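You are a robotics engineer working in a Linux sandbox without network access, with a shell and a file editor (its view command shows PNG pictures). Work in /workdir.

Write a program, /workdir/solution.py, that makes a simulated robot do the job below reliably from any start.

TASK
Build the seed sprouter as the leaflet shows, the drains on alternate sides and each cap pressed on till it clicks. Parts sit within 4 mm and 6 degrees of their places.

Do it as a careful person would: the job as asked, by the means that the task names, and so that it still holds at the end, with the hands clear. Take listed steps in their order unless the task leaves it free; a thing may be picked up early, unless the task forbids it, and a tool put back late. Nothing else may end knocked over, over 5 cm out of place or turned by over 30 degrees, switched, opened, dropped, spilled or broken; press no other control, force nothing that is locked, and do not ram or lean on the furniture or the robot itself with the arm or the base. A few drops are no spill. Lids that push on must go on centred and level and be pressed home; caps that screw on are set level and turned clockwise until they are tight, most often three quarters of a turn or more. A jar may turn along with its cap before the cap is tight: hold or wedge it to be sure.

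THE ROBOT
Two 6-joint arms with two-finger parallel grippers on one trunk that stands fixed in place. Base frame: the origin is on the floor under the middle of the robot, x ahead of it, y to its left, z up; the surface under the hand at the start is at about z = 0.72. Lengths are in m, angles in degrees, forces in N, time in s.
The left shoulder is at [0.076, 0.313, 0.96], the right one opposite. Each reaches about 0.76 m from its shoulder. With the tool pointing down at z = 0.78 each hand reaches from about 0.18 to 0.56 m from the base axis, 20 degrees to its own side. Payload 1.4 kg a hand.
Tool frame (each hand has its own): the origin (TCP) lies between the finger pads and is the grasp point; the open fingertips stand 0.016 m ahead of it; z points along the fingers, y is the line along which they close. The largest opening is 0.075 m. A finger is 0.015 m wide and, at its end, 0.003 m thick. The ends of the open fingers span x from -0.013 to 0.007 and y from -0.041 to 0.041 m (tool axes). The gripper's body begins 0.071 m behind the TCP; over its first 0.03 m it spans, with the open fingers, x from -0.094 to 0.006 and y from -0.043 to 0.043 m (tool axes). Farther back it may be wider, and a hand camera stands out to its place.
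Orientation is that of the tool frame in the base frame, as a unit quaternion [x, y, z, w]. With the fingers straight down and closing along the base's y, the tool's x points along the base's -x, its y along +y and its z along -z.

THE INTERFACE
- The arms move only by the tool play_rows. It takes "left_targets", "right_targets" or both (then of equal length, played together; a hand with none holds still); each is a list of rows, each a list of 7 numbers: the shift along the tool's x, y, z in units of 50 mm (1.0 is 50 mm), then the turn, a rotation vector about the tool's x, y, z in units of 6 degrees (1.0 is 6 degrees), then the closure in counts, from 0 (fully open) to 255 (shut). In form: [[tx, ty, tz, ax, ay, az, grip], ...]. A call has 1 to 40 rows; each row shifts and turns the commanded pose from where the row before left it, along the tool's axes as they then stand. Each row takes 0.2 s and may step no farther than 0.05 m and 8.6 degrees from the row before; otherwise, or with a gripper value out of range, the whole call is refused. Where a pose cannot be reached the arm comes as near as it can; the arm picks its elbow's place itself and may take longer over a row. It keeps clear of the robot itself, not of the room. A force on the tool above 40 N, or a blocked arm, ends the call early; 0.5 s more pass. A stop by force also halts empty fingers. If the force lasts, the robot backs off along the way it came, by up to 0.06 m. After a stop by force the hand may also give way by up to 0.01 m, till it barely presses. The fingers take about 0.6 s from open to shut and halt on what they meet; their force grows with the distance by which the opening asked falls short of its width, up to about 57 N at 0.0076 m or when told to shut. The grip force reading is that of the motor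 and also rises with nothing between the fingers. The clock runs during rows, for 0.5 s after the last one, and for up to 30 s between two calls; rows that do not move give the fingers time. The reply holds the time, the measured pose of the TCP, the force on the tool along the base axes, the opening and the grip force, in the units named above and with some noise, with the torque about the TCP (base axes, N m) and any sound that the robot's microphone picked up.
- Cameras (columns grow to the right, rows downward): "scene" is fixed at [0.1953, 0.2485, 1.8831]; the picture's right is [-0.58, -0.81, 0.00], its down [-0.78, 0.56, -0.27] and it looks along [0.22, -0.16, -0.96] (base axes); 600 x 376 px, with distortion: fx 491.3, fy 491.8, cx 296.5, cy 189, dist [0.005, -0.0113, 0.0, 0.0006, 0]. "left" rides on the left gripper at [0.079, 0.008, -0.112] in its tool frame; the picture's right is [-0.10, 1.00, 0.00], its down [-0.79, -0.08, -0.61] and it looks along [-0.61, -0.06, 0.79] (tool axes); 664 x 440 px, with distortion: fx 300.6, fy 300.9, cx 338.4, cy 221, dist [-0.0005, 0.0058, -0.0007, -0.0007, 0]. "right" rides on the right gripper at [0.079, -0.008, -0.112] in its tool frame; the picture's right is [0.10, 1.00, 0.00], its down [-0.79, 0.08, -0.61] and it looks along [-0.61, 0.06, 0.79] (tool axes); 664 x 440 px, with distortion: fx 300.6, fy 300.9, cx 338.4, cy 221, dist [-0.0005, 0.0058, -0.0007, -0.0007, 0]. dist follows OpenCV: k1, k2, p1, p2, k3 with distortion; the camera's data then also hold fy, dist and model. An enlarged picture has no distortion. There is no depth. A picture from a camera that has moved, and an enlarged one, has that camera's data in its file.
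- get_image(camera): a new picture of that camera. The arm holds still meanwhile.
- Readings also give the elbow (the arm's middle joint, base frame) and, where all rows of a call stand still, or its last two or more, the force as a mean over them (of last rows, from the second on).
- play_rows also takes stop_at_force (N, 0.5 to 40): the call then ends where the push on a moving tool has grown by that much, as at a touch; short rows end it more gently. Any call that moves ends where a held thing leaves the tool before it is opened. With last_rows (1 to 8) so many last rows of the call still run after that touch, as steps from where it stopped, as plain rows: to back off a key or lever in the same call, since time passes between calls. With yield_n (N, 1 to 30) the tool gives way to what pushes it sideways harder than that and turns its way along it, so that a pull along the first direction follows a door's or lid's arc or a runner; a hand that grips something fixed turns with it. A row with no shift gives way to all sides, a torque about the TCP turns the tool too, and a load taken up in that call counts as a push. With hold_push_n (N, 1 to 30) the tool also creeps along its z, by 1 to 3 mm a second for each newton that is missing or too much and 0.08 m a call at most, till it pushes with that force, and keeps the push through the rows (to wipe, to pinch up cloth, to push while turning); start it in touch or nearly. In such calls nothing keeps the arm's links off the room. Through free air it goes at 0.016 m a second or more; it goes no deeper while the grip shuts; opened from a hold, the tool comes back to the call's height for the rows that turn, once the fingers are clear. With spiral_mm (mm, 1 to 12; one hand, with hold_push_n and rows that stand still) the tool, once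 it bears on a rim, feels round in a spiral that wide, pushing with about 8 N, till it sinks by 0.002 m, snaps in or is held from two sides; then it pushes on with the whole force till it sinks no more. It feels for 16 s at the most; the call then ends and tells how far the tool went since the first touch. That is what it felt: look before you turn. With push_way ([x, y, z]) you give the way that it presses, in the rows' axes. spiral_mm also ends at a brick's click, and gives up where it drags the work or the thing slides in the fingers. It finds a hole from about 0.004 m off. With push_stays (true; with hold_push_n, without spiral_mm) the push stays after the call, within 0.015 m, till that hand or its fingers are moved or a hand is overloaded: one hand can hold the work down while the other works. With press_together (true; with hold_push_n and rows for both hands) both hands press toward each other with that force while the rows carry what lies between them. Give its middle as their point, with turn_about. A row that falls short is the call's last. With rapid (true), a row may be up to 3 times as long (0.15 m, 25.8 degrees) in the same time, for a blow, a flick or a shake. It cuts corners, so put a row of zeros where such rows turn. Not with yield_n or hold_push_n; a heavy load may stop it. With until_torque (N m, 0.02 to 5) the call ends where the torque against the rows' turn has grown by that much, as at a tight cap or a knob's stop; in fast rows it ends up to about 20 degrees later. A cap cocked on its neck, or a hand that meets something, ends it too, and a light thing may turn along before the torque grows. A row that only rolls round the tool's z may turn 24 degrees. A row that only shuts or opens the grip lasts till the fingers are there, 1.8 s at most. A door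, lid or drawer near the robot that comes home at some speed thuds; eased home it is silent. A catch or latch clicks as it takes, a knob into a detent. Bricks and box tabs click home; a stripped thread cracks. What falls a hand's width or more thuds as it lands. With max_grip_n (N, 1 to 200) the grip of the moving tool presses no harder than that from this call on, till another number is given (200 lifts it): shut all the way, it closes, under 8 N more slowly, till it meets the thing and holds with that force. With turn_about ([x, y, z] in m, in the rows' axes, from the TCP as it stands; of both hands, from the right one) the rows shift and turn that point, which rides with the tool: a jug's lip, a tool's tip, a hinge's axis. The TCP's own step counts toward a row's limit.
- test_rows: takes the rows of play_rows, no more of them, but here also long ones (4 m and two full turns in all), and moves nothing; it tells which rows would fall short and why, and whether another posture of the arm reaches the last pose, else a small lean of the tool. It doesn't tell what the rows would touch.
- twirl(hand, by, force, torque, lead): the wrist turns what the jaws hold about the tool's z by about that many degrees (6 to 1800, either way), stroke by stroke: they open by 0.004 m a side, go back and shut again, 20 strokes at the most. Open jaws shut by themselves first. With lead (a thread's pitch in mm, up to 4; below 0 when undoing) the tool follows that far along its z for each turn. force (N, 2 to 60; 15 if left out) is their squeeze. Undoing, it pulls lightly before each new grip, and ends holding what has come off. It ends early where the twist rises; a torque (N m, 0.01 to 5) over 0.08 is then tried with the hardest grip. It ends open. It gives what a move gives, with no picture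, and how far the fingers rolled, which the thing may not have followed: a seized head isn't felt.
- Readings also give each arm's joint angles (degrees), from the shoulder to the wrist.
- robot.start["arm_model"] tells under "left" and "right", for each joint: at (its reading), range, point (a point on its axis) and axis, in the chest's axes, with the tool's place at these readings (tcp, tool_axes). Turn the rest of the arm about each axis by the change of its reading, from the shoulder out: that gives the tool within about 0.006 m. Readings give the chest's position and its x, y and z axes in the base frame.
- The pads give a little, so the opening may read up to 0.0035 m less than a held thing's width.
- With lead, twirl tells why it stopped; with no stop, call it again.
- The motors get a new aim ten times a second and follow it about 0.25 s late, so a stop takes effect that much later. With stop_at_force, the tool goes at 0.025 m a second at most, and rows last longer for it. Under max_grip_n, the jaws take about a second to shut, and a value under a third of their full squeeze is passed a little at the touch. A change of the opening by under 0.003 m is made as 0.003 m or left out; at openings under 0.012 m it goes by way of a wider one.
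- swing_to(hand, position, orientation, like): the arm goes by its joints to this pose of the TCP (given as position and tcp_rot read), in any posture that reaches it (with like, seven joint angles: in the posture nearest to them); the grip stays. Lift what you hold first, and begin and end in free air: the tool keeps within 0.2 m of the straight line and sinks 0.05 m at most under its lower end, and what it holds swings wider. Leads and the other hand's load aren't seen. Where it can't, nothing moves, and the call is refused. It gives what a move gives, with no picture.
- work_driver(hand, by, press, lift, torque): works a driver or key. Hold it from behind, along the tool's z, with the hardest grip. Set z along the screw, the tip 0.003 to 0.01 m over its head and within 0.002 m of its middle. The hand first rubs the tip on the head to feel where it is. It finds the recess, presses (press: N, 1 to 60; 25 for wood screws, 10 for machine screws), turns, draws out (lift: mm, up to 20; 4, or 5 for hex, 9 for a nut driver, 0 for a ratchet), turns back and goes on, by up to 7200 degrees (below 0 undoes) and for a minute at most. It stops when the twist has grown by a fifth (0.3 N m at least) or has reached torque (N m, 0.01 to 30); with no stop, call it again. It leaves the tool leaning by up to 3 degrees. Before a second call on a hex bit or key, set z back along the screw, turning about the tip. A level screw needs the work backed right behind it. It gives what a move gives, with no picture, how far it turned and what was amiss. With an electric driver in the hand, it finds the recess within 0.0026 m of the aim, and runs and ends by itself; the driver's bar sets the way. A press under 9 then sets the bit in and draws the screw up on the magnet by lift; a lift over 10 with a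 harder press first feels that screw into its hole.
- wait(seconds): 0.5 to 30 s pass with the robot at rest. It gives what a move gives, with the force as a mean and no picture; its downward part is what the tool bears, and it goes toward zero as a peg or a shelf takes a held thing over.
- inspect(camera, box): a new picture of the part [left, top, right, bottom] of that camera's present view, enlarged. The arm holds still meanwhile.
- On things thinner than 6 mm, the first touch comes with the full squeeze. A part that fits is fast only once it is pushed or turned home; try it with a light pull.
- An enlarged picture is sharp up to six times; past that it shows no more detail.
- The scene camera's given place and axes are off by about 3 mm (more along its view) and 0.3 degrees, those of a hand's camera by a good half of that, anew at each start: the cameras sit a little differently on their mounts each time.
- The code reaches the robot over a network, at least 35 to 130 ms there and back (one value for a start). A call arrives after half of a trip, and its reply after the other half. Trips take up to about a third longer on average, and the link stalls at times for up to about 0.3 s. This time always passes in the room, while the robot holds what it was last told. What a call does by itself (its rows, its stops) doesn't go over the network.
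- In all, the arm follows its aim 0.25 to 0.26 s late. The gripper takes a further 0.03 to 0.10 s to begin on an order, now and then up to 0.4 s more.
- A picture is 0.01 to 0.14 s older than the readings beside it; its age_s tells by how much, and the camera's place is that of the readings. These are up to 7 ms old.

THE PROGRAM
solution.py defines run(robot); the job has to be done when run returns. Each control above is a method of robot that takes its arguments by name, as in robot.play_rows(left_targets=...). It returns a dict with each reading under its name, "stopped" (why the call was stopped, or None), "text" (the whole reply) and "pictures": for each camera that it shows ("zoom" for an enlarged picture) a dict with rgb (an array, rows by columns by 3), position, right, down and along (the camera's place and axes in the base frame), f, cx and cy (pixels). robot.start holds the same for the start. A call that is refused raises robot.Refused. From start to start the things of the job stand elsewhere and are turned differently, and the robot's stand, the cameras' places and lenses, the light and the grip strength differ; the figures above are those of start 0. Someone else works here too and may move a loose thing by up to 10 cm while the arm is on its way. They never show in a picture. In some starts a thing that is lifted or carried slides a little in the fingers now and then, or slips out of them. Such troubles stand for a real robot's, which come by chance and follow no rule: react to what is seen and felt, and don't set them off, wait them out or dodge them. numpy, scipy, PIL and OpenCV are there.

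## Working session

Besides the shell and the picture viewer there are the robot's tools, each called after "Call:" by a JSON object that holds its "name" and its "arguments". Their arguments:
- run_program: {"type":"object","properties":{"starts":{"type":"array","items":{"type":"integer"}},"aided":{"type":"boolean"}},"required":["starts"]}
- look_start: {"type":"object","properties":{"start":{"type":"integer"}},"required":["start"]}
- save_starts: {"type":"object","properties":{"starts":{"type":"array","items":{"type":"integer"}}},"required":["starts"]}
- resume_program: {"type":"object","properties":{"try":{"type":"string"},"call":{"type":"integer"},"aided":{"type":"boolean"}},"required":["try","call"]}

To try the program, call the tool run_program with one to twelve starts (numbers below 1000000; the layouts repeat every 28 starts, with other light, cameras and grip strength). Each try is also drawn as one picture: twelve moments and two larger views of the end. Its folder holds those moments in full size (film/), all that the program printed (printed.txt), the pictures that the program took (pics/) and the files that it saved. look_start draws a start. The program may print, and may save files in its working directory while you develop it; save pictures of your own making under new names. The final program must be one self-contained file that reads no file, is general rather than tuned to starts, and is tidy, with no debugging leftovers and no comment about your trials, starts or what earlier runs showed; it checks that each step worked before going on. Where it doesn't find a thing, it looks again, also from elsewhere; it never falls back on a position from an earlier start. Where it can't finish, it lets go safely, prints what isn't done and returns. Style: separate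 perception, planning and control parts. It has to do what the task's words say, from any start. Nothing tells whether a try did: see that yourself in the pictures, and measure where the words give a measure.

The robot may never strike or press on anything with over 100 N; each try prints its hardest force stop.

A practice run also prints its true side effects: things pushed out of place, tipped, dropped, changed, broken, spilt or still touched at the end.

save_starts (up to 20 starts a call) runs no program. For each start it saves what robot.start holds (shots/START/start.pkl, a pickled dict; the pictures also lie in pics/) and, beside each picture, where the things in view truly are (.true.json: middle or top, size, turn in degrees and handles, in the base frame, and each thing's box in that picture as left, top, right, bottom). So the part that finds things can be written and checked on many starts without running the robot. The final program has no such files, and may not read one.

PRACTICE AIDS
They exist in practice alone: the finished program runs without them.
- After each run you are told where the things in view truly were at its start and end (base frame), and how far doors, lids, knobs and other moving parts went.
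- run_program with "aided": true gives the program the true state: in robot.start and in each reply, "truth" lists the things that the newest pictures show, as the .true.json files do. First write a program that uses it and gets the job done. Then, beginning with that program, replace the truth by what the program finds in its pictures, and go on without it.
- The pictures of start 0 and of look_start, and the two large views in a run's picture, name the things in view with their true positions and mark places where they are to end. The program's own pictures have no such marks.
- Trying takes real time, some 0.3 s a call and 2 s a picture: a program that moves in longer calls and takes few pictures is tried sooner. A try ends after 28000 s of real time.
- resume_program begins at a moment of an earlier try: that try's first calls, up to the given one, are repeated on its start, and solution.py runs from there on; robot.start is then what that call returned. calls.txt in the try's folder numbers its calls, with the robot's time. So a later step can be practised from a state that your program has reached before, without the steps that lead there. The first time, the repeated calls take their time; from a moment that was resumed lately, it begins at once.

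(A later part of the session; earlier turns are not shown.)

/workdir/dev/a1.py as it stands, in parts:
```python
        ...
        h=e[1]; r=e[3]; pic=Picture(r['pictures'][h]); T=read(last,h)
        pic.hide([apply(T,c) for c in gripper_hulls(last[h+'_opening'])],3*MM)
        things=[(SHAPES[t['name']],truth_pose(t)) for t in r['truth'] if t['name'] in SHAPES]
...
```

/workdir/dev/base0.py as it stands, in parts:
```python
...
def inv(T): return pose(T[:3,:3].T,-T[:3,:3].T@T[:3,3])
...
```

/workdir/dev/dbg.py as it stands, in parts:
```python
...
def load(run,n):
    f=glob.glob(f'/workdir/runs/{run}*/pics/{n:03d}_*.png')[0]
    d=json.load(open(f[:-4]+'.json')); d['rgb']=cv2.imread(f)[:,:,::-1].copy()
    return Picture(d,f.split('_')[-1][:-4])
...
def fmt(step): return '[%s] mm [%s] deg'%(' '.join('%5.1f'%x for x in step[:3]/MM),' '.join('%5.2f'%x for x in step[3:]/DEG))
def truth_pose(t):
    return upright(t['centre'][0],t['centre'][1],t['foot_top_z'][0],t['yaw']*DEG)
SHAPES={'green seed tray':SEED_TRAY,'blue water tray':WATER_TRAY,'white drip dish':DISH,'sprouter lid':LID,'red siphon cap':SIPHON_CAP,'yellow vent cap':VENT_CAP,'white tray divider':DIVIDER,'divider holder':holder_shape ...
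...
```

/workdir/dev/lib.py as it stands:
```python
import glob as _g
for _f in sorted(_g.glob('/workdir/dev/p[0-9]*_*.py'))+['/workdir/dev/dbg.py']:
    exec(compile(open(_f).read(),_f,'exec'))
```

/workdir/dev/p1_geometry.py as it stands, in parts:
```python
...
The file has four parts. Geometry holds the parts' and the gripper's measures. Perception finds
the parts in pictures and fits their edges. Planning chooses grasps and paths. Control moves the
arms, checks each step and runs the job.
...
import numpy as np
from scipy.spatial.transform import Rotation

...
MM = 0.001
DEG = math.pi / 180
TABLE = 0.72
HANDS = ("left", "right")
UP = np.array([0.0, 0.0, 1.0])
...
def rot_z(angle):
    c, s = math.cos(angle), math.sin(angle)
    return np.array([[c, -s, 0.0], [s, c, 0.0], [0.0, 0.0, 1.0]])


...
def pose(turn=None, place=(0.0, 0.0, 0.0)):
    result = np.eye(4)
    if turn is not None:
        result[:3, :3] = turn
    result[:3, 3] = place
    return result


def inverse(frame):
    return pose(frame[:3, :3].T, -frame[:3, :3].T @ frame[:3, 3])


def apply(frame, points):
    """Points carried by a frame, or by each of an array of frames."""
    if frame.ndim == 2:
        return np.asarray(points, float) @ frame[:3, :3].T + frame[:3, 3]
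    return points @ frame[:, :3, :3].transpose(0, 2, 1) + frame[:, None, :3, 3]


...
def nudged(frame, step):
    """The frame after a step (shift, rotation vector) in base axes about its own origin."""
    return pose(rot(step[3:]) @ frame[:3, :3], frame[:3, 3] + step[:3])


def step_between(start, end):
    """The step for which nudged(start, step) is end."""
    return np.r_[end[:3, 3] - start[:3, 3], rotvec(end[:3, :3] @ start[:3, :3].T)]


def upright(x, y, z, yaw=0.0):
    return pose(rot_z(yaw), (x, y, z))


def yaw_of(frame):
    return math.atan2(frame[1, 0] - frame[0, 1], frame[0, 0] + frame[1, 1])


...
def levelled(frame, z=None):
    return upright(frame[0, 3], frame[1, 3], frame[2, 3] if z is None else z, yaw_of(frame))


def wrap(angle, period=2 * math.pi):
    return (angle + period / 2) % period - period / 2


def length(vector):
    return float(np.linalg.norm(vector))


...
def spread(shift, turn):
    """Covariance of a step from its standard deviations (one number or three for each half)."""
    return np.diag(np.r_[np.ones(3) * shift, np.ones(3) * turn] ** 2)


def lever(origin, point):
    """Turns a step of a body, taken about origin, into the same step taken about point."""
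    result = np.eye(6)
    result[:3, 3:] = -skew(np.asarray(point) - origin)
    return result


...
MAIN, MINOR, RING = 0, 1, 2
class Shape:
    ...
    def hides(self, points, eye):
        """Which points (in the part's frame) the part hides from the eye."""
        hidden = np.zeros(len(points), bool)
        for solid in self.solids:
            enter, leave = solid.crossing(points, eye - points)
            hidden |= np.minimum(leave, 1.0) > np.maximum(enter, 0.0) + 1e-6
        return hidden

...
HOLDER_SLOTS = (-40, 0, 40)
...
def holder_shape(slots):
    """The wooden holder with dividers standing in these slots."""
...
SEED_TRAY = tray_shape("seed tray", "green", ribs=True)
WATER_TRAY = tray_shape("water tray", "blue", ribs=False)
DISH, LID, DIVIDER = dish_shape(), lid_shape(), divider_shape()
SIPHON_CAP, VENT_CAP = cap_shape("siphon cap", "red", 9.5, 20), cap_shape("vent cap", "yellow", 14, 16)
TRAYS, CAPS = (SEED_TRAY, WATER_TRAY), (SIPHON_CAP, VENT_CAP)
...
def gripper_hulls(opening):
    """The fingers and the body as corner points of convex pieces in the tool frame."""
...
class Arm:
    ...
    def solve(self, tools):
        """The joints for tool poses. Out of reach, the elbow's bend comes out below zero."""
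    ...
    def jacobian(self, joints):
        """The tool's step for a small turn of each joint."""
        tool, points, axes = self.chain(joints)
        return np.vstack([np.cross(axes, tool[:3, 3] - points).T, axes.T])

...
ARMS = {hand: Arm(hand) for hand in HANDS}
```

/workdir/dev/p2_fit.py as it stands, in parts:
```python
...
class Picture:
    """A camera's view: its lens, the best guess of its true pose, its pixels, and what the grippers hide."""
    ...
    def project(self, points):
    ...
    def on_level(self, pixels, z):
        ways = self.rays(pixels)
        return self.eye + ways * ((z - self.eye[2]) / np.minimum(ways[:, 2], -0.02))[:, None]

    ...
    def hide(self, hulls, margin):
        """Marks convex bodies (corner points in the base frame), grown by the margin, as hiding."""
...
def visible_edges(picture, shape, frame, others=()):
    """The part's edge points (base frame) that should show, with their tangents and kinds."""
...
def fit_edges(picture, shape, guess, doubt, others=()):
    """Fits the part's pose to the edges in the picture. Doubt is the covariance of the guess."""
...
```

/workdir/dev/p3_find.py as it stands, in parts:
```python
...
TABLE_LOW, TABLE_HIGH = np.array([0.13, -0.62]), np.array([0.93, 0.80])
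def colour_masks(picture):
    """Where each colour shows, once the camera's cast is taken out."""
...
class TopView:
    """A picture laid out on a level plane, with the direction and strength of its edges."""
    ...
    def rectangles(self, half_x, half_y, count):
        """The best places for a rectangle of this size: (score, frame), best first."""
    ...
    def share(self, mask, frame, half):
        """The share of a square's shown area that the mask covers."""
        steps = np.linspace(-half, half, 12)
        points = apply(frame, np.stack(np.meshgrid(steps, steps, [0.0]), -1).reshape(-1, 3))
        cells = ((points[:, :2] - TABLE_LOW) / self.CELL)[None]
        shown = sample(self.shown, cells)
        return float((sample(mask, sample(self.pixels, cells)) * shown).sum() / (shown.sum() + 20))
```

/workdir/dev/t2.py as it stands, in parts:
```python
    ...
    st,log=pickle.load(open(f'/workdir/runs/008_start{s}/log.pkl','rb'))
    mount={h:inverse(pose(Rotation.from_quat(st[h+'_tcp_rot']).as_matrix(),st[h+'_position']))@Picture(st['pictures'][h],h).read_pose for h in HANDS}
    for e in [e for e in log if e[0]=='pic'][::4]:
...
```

View /workdir/tmp/a.png

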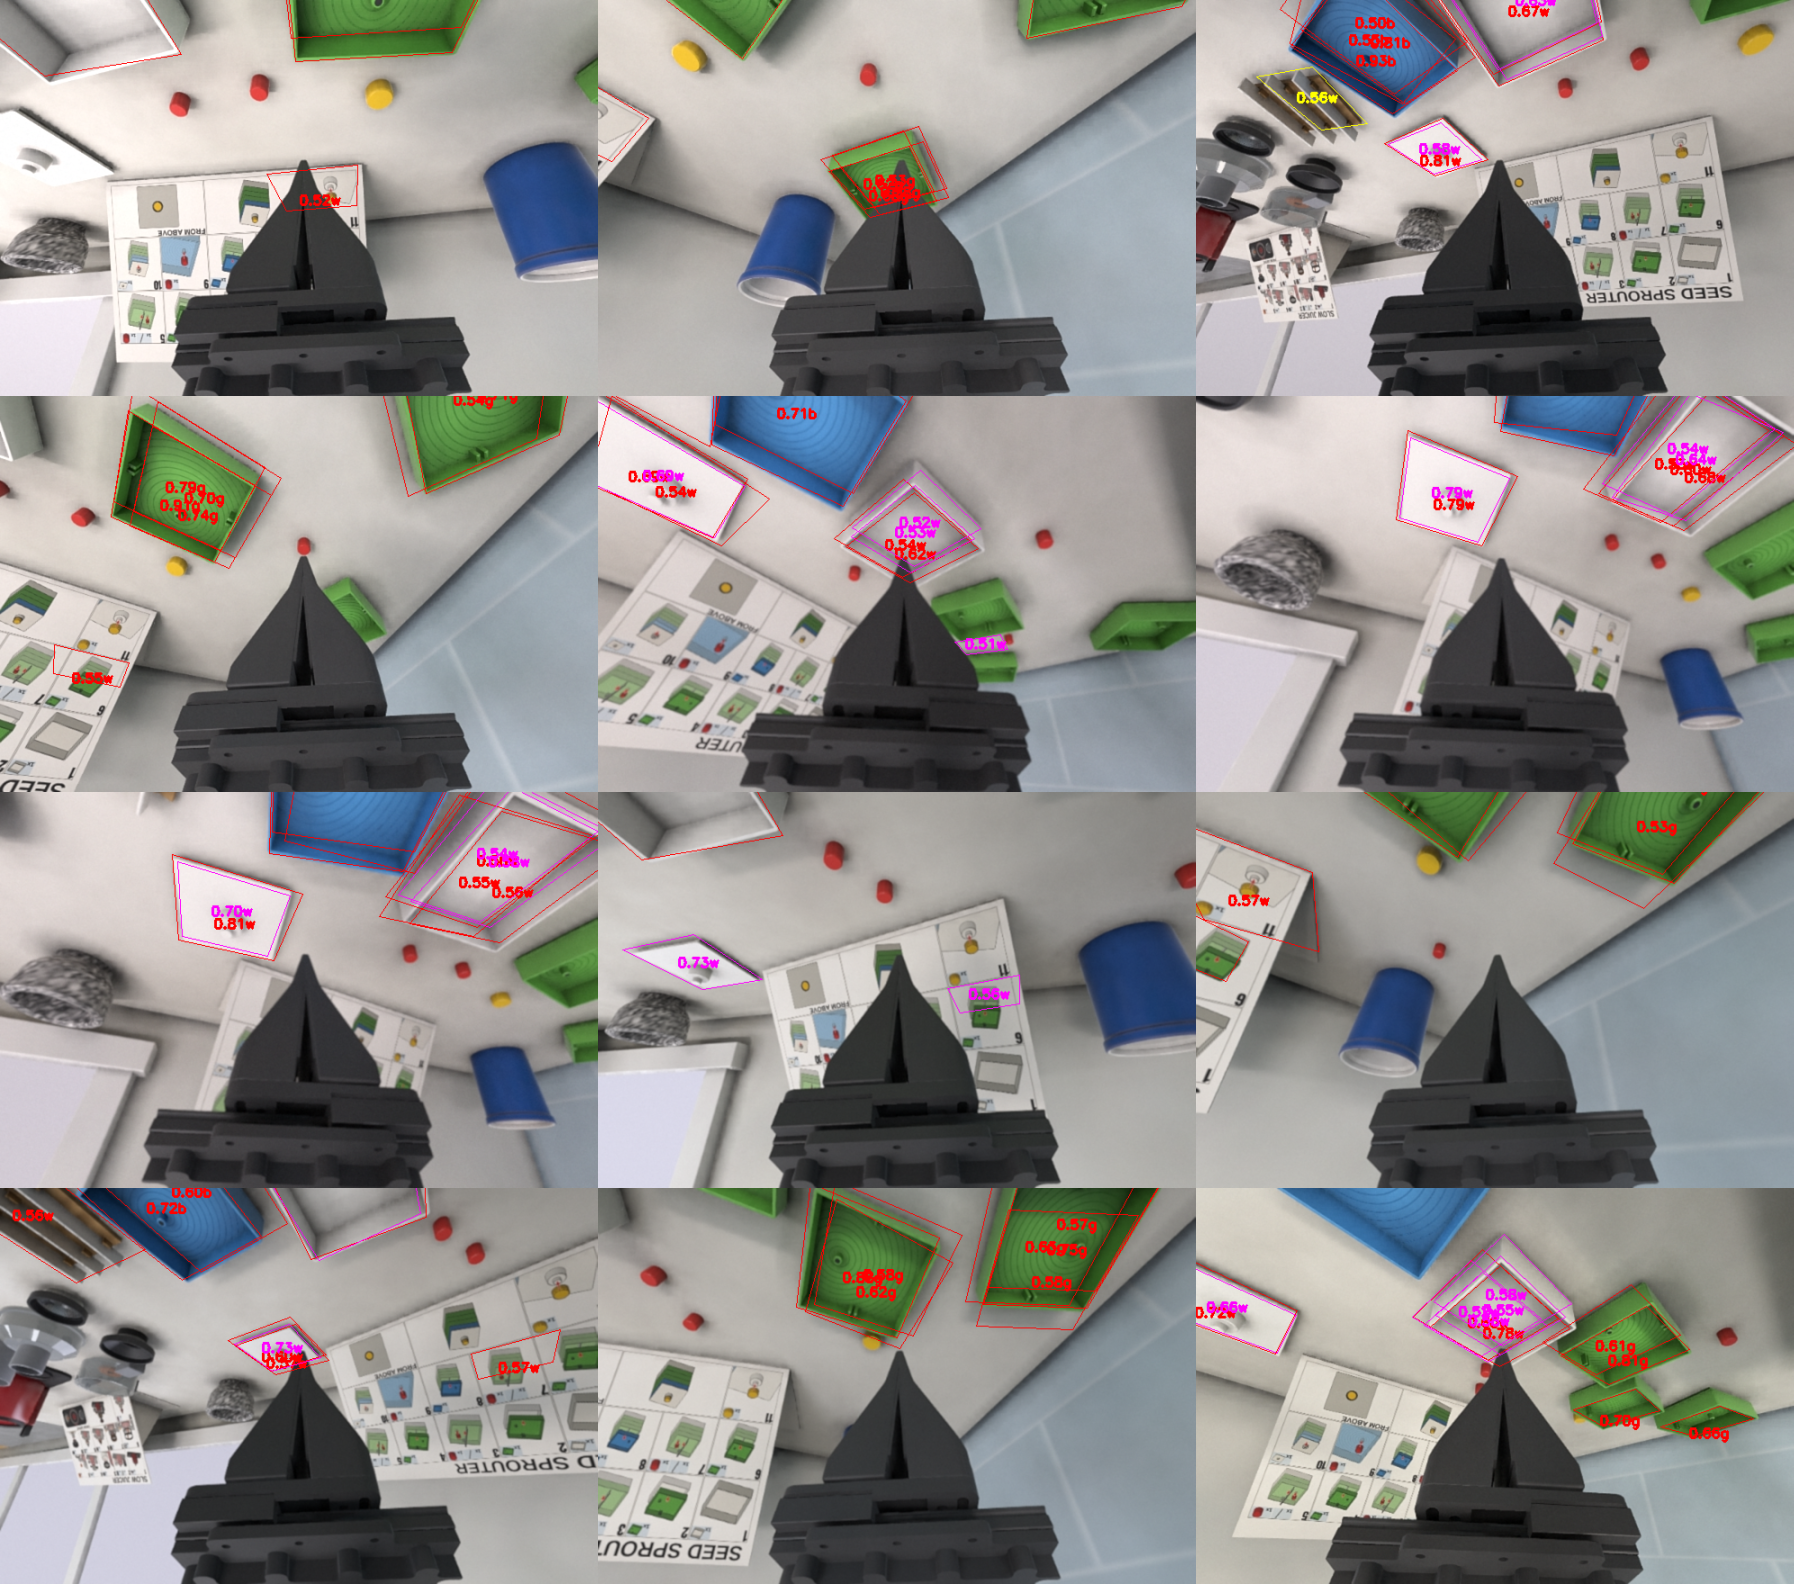

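```bash
cd /workdir/dev; cat >> p3_find.py <<'E'


def rectangle_sightings(picture, masks, shapes):
    """Where the larger parts may stand: (shape, pixel, height of that pixel's point, yaw), best first."""
    sightings = []
    for z, half_x, half_y, colours, least in ((44, 64, 64, ("green", "blue", "white"), 0.5), (9, 65, 65, ("white",), 0.5),
                                              (8, 58, 45, ("wood",), 0.25)):
        group = [s for s in shapes if s.colour in colours and s is not DIVIDER and (s.size[2] > 41 * MM) == (z > 40)]
        if group:
            view = TopView(picture, TABLE + z * MM)
            for score, frame in view.rectangles(half_x * MM, half_y * MM, 12):
                pixel = picture.project(frame[:3, 3] + z * MM * UP)
                sightings += [(score, shape, pixel, z * MM, yaw_of(frame)) for shape in group
                              if score > 0.42 and view.share(masks[shape.colour], frame, 40 * MM) > least]
    return [sighting[1:] for sighting in sorted(sightings, key=lambda sighting: -sighting[0])]


def cap_sightings(picture, masks, shapes):
    """Spots of a cap's colour and size, in the form of rectangle_sightings."""
    sightings = []
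    for shape in (shape for shape in shapes if shape in CAPS):
        _, _, stats, centres = cv2.connectedComponentsWithStats(masks[shape.colour] & (1 - picture.hidden))
        for area, pixel in zip(stats[1:, cv2.CC_STAT_AREA], centres[1:]):
            place = picture.on_level(pixel, TABLE + shape.middle[2])[0]
            way = place - picture.eye
            slant = way @ picture.pose[:3, 2] / length(way)
            expected = shape.size[0] * shape.size[2] * 1.15 * (picture.focal[0] / length(way)) ** 2 / slant ** 3
            if 0.45 < area / expected < 1.7 and np.all((place[:2] > TABLE_LOW) & (place[:2] < TABLE_HIGH)):
                sightings.append((shape, pixel, shape.middle[2], 0.0))
    return sightings
E
cat > p4_world.py <<'E'
class Part:
    """One part. Its frame is in the base frame, or in the tool frame while a hand holds it."""

    def __init__(self, shape, frame, states):
        self.shape, self.frame, self.states = shape, frame, states
        self.hand = None
        self.built = False


class World:
    """A Kalman filter over the parts' poses and over how far the hands and cameras are from their readings.

    A hand's error is made of offsets of its joints, a fixed offset in its own frame, and a sway
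    that fades and is drawn anew as the arm moves.
    """

    JOINTS = np.diag((np.array([0.4, 0.7, 0.8, 0.8, 0.8, 1.5]) * DEG) ** 2)
    OFFSET = spread(4 * MM, 3 * DEG)
    SWAY = spread(2 * MM, 0.7 * DEG)
    SWAY_FADES = 45 * DEG
    FIT_FLAW = spread(0.25 * MM, 0.15 * DEG)
    FIT_TRUST = 0.3

    def __init__(self, start):
        self.doubt = np.zeros((0, 0))
        self.states = {hand: self._grow(block_diag(self.JOINTS, self.OFFSET, self.SWAY)) for hand in HANDS}
        self.states["scene"] = self._grow(spread(4 * MM, 0.3 * DEG))
        self.error = np.zeros(len(self.doubt))
        self.parts, self.read, self.opening, self.force = [], {}, {}, {}
        self.note(start)
        self.lens = {camera: Picture(data, camera) for camera, data in start["pictures"].items()}
        self.mount = {hand: inverse(self.read[hand]) @ self.lens[hand].read_pose for hand in HANDS}

    def _grow(self, doubt):
        self.doubt = block_diag(self.doubt, doubt) if len(self.doubt) else doubt
        return np.arange(len(self.doubt) - len(doubt), len(self.doubt))

    def _remap(self, states, rows, noise):
        """Replaces these states by linear combinations of all states, plus noise."""
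        change = np.eye(len(self.doubt))
        change[states] = rows
        self.doubt = change @ self.doubt @ change.T
        self.doubt[np.ix_(states, states)] += noise

    def _rows(self, states, block):
        rows = np.zeros((6, len(self.doubt)))
        rows[:, states] = block
        return rows

    def note(self, reply):
        """Takes in the readings of a reply."""
        for hand in HANDS:
            read = pose(Rotation.from_quat(reply[hand + "_tcp_rot"]).as_matrix(), reply[hand + "_position"])
            moved = length(self.joints(hand) - ARMS[hand].solve(read)) if hand in self.read else 0.0
            if moved > 0.3 * DEG:
                kept, sway = math.exp(-moved / self.SWAY_FADES), self.states[hand][12:]
                self.error[sway] *= kept
                self._remap(sway, self._rows(sway, kept * np.eye(6)), (1 - kept ** 2) * self.SWAY)
            self.read[hand], self.opening[hand] = read, reply[hand + "_opening"]
            self.force[hand] = np.array(reply[hand + "_force"])

    def joints(self, hand):
        return ARMS[hand].solve(self.read[hand])

    def _error_basis(self, hand, read):
        turn = read[:3, :3]
        return np.hstack([ARMS[hand].jacobian(ARMS[hand].solve(read)), block_diag(turn, turn), np.eye(6)])

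    def tool(self, hand, read=None):
        """Where the tool truly is, now or at another reading."""
        read = self.read[hand] if read is None else read
        return nudged(read, self._error_basis(hand, read) @ self.error[self.states[hand]])

    def reading_for(self, hand, tool):
        """The reading at which the tool is truly at this pose."""
        read = self.read[hand]
        for _ in range(2):
            read = tool @ inverse(self.tool(hand, read)) @ read
        return read

    def camera_pose(self, camera):
        if camera in HANDS:
            return self.tool(camera) @ self.mount[camera]
        return nudged(self.lens[camera].read_pose, self.error[self.states[camera]])

    def frame(self, part):
        return self.tool(part.hand) @ part.frame if part.hand else part.frame

    def bodies(self, without=()):
        return [(part.shape, self.frame(part)) for part in self.parts if part not in without]

    def loose(self, shape=None):
        return [part for part in self.parts if not part.built and not part.hand and shape in (None, part.shape)]

    def held(self, hand):
        return next((part for part in self.parts if part.hand == hand), None)

    def mask(self, picture, tools=None):
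        """Marks what the grippers hide in the picture, where they are or at the given poses."""
        for hand in HANDS:
            tool = (tools or {}).get(hand, self.tool(hand))
            picture.hide([apply(tool, hull) for hull in gripper_hulls(self.opening[hand])],
                         (2 if hand == picture.camera else 3) * MM)
        return picture

    def view(self, camera):
        """What the camera should show now."""
        return self.mask(self.lens[camera].moved(self.camera_pose(camera)))

    def adopt(self, camera, data):
        """Makes a picture of a camera's reply."""
        picture = Picture(data, camera)
        if camera in HANDS:
            self.read[camera] = picture.read_pose @ inverse(self.mount[camera])
        picture.pose = self.camera_pose(camera)
        return self.mask(picture)

    def _carrier_rows(self, carrier, point):
        """How the states move a point that rides on a hand or on the scene camera."""
        if carrier in HANDS:
            block = lever(self.tool(carrier)[:3, 3], point) @ self._error_basis(carrier, self.read[carrier])
        else:
            block = lever(self.camera_pose(carrier)[:3, 3], point)
        return self._rows(self.states[carrier], block)

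    def _part_rows(self, part):
        if not part.hand:
            return self._rows(part.states, np.eye(6))
        turn = self.tool(part.hand)[:3, :3]
        return self._rows(part.states, block_diag(turn, turn)) + self._carrier_rows(part.hand, self.frame(part)[:3, 3])

    def _seen_rows(self, camera, part):
        return self._part_rows(part) - self._carrier_rows(camera, self.frame(part)[:3, 3])

    def camera_doubt(self, camera, point):
        rows = self._carrier_rows(camera, point)
        return rows @ self.doubt @ rows.T

    def seen_doubt(self, camera, part):
        """The covariance of the part's pose as this camera sees it."""
        rows = self._seen_rows(camera, part)
        return rows @ self.doubt @ rows.T + self.FIT_FLAW

    def absorb(self, picture, part, fit):
        """Corrects all states by a fit of this part in this picture."""
        rows, information = self._seen_rows(picture.camera, part), self.FIT_TRUST * fit.information
        pull = self.FIT_TRUST * fit.pull + information @ step_between(self.frame(part), fit.guess)
        gain = self.doubt @ rows.T @ np.linalg.inv(np.eye(6) + information @ self.seen_doubt(picture.camera, part))
        change = gain @ pull
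        self.doubt -= gain @ information @ rows @ self.doubt
        self.doubt = (self.doubt + self.doubt.T) / 2
        self.error += change[:len(self.error)]
        for other in self.parts:
            other.frame = nudged(other.frame, change[other.states])
        picture.pose = self.camera_pose(picture.camera)

    def add(self, shape, frame, doubt):
        self.parts.append(Part(shape, frame, self._grow(doubt)))
        return self.parts[-1]

    def loosen(self, part, doubt):
        """The part may have moved by this much."""
        self.doubt[np.ix_(part.states, part.states)] += doubt

    def reset(self, part, frame, doubt):
        """Forgets what was known of the part's pose."""
        part.frame = frame
        self._remap(part.states, 0.0, doubt)

    def hand_over(self, part, hand):
        """From now on the part rides on this hand, or with None stands in the room, where it is now."""
        frame, rows = self.frame(part), self._part_rows(part)
        if hand:
            back = self.tool(hand)[:3, :3].T
            rows = block_diag(back, back) @ (rows - self._carrier_rows(hand, frame[:3, 3]))
            frame = inverse(self.tool(hand)) @ frame
        part.hand, part.frame = hand, frame
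        self._remap(part.states, rows, 0.0)


ON_TABLE = spread((60 * MM, 60 * MM, 0.2 * MM), (0.1 * DEG, 0.1 * DEG, 20 * DEG))


def shown_share(picture, shape, frame, others=()):
    """The share of the part's main edges, of those facing the camera, that the picture should show."""
    eye = apply(inverse(frame), picture.eye)
    points, _, kinds = shape.edges(eye)
    facing = (kinds[~shape.hides(points, eye)] == MAIN).sum()
    return (visible_edges(picture, shape, frame, others)[2] == MAIN).sum() / max(facing, 1)


class Eyes:
    """Takes pictures, finds parts in them and keeps the world up to date."""

    def __init__(self, robot, world):
        self.robot, self.world = robot, world

    def picture(self, camera):
        return self.world.adopt(camera, self.robot.get_image(camera=camera)["pictures"][camera])

    def close_up(self, camera, points, margin):
        """An enlarged picture round these points, as far as they are in view."""
        view = self.world.view(camera)
        size = np.array([view.width, view.height], float)
        pixels = view.project(points)
        pad = margin * view.focal[0] / length(points.mean(0) - view.eye)
        low, high = np.clip(pixels.min(0) - pad, 0, size), np.clip(pixels.max(0) + pad, 0, size)
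        half = size / 2 * np.clip(((high - low) / size).max(), 1 / 6, 1)
        if half[0] > 0.45 * size[0]:
            return self.picture(camera)
        middle = np.clip((low + high) / 2, half, size - half)
        box = [int(round(value)) for value in np.r_[middle - half, middle + half]]
        return self.world.adopt(camera, self.robot.inspect(camera=camera, box=box)["pictures"]["zoom"])

    def fit(self, picture, part, slack=0.0):
        """Fits a known part. Tells whether it was there, or None if too little of it should show."""
        world = self.world
        doubt = 2 * world.seen_doubt(picture.camera, part) + slack
        fit = fit_edges(picture, part.shape, world.frame(part), doubt, world.bodies(without=[part]))
        if fit.seen < 20:
            return None
        if fit.main < 0.5:
            return False
        world.absorb(picture, part, fit)
        return True

    def look(self, camera, *parts):
        """Measures the parts in one enlarged picture. Tells for each what fit tells."""
        world, view = self.world, self.world.view(camera)
        edges = [visible_edges(view, part.shape, world.frame(part), world.bodies(without=[part]))[0] for part in parts]
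        if max(len(points) for points in edges) < 20:
            return [None] * len(parts)
        sway = max(np.sqrt(np.diag(world.seen_doubt(camera, part))[:3]).max() for part in parts)
        picture = self.close_up(camera, np.vstack(edges), 5 * MM + 3 * sway)
        return [self.fit(picture, part) for part in parts]

    def scan(self, camera, wanted):
        """Looks over all that the camera shows for the wanted shapes, and adds those it finds."""
        world, picture = self.world, self.picture(camera)
        for part in sorted(world.parts, key=lambda part: -part.shape.size[0]):
            if part.shape not in CAPS and self._well_shown(picture, part.shape, world.frame(part), [part]):
                self.fit(picture, part)
        wanted, masks = list(wanted), colour_masks(picture)
        for sighting in rectangle_sightings(picture, masks, set(wanted)) + cap_sightings(picture, masks, set(wanted)):
            if sighting[0] in wanted and self._confirm(picture, *sighting):
                wanted.remove(sighting[0])

    def _well_shown(self, picture, shape, frame, without=()):
        way = frame[:3, 3] - picture.eye
        return -way[2] > 0.42 * length(way) and shown_share(picture, shape, frame, self.world.bodies(without)) > 0.62

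    def _confirm(self, picture, shape, pixel, height, yaw):
        """Checks a sighting, first in its own picture and then in an enlarged one, and adds the part."""
        world = self.world
        picture.pose = world.camera_pose(picture.camera)
        place = picture.on_level(pixel, TABLE + height)[0]
        guess = upright(place[0], place[1], TABLE, yaw)
        unsure = world.camera_doubt(picture.camera, place)
        if self._taken(shape, guess, math.sqrt(unsure[0, 0] + unsure[1, 1])) or not self._well_shown(picture, shape, guess):
            return False
        ray = (place - picture.eye) / (place - picture.eye)[2]
        doubt = 2 * block_diag(np.outer(ray, ray) * unsure[2, 2], unsure[3:5, 3:5], 0.0)
        doubt += spread((4 * MM, 4 * MM, 0.5 * MM), (0.2 * DEG, 0.2 * DEG, 3 * DEG))
        if shape not in CAPS:
            rough = fit_edges(picture, shape, guess, doubt, world.bodies())
            if rough.main < 0.45:
                return False
            guess, doubt = rough.frame, np.linalg.inv(0.03 * rough.information + np.linalg.inv(doubt))
        close = self.close_up(picture.camera, apply(guess, shape.corners), 10 * MM)
        fit = fit_edges(close, shape, guess, doubt, world.bodies())
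        if shape in TRAYS:
            fits = sorted((fit_edges(close, shape, fit.frame @ pose(rot_z(turn * 90 * DEG)), spread(MM, 0.5 * DEG), world.bodies())
                           for turn in range(4)), key=lambda fit: -fit.rings)
            if fits[0].rings < 1.4 * fits[1].rings:
                return False
            fit = fits[0]
        if fit.seen < 30 or fit.main < 0.66 or shape not in CAPS and fit.minor < 0.45:
            return False
        world.absorb(close, world.add(shape, levelled(fit.frame, TABLE), ON_TABLE), fit)
        return True

    def _taken(self, shape, frame, doubt):
        """Whether a known part stands at that place."""
        for other, other_frame in self.world.bodies():
            apart = length((frame - other_frame)[:2, 3])
            if apart < 0.4 * (shape.size[0] + other.size[0]) + (2 * doubt if other is shape else 0):
                return True
        return False
E
sed -i 's/^from scipy.spatial.transform import Rotation/from scipy.linalg import block_diag\nfrom scipy.spatial.transform import Rotation/' p1_geometry.py
cat > t3.py <<'E'
from lib import *
class Fake:
    def get_image(s,camera): return s.reply
class E2(Eyes):
    def close_up(s,camera,points,margin): return s.picture(camera)
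HS=holder_shape(HOLDER_SLOTS); SHAPES['divider holder']=HS
KIT=[DISH,WATER_TRAY,LID,HS,VENT_CAP]+[SEED_TRAY]*3+[SIPHON_CAP]*4
for s in map(int,sys.argv[1:]):
    st,log=pickle.load(open(f'/workdir/runs/008_start{s}/log.pkl','rb'))
    w=World(st); r=Fake(); eyes=E2(r,w); truth={}
    for e in log:
        if e[0]=='play': w.note(e[4]); continue
        r.reply=e[3]
        for t in e[3]['truth']: truth[t['name'],tuple(t['centre'])]=t
        want=list(KIT)
        for p in w.parts: want.remove(p.shape)
        n=len(w.parts); eyes.scan(e[1],want)
        print(e[1][0],[p.shape.name for p in w.parts[n:]],end=' ')
    print()
    for p in w.parts:
        c=[t for t in truth.values() if SHAPES.get(t['name']) is p.shape]
        t=min(c,key=lambda t:length(np.array(t['centre'][:2])-p.frame[:2,3]))
        d=step_between(truth_pose(t),p.frame); d[5]=wrap(d[5],p.shape.period) if p.shape.period else 0
        print('%-15s'%p.shape.name,fmt(d))
    for h in HANDS: print(h,fmt(step_between(w.read[h],w.tool(h))))
E
time python3 t3.py 0 3
```

```text
l ['vent cap', 'siphon cap', 'siphon cap'] l ['seed tray', 'seed tray', 'drip dish', 'lid', 'siphon cap', 'siphon cap'] l ['water tray'] l [] l [] l [] l ['divider holder'] l [] l [] l [] l [] l [] l [] l [] r [] r [] r [] r [] r [] r [] r [] r [] r [] r [] r [] r [] r [] r [] 
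vent cap        [ -5.7  -6.2  -0.0] mm [-0.00 -0.00  0.00] deg
siphon cap      [ -8.1  -7.8  -0.0] mm [-0.00 -0.00  0.00] deg
siphon cap      [-10.1  -9.4  -0.0] mm [-0.00 -0.00  0.00] deg
seed tray       [ -6.7  -2.9  -0.2] mm [-0.13 -0.06 -0.90] deg
seed tray       [  0.7  -0.6  -0.0] mm [-0.03 -0.01 -1.79] deg
drip dish       [-11.2  -5.3   0.3] mm [ 0.04 -0.15 -0.68] deg
lid             [-15.4  -7.1  -0.1] mm [-0.13 -0.10 -0.35] deg
siphon cap      [ -9.7  -2.9  -0.0] mm [-0.00 -0.00  0.00] deg
siphon cap      [ -4.1  -2.7  -0.0] mm [ 0.00 -0.00  0.00] deg
water tray      [-13.6  -6.1  -0.0] mm [ 0.05  0.07 -0.45] deg
divider holder  [-16.2  -4.5   0.0] mm [ 0.05 -0.05 -0.87] deg
left [ -5.4  -5.3   1.7] mm [-0.99  2.41  0.15] deg
right [-17.5  -0.6  -3.0] mm [-0.62  4.31 -1.60] deg
l ['seed tray', 'lid', 'vent cap', 'siphon cap', 'siphon cap', 'siphon cap'] l ['seed tray', 'drip dish', 'seed tray', 'water tray'] l [] l ['divider holder'] l [] l [] l [] l [] l [] l [] l [] l [] l [] l [] r [] r ['siphon cap'] r [] r [] r [] r [] r [] r [] r [] r [] r [] r [] r [] r [] 
seed tray       [  5.8 -10.3  -0.4] mm [-0.05  0.12 -0.39] deg
lid             [ -1.3 -11.4   0.0] mm [-0.15  0.09 -1.32] deg
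vent cap        [ 11.2  -7.2  -0.0] mm [-0.00  0.00  0.00] deg
siphon cap      [  8.4  -6.1  -0.0] mm [-0.00  0.00  0.00] deg
siphon cap      [  8.2  -6.8  -0.0] mm [-0.00 -0.00  0.00] deg
siphon cap      [ 14.4  -4.5  -0.0] mm [-0.00  0.00  0.00] deg
seed tray       [ 17.7  -2.7  -0.0] mm [ 0.01 -0.03 -0.51] deg
drip dish       [  5.4  -7.6   0.2] mm [-0.08 -0.20 -0.91] deg
seed tray       [ 12.1  -5.6   0.0] mm [-0.09 -0.00 -2.09] deg
water tray      [  2.7  -8.0   0.3] mm [ 0.10 -0.03 -0.84] deg
divider holder  [ -1.7  -9.0  -0.1] mm [-0.03 -0.05 -0.57] deg
siphon cap      [  3.6  -7.0  -0.0] mm [ 0.00 -0.00  0.00] deg
left [  7.4  -1.8   3.8] mm [ 0.09 -2.16 -1.47] deg
right [ -7.5 -11.1   1.3] mm [-1.25  2.39  1.73] deg
real	0m29.065s
user	0m43.543s
sys	0m0.950s
```

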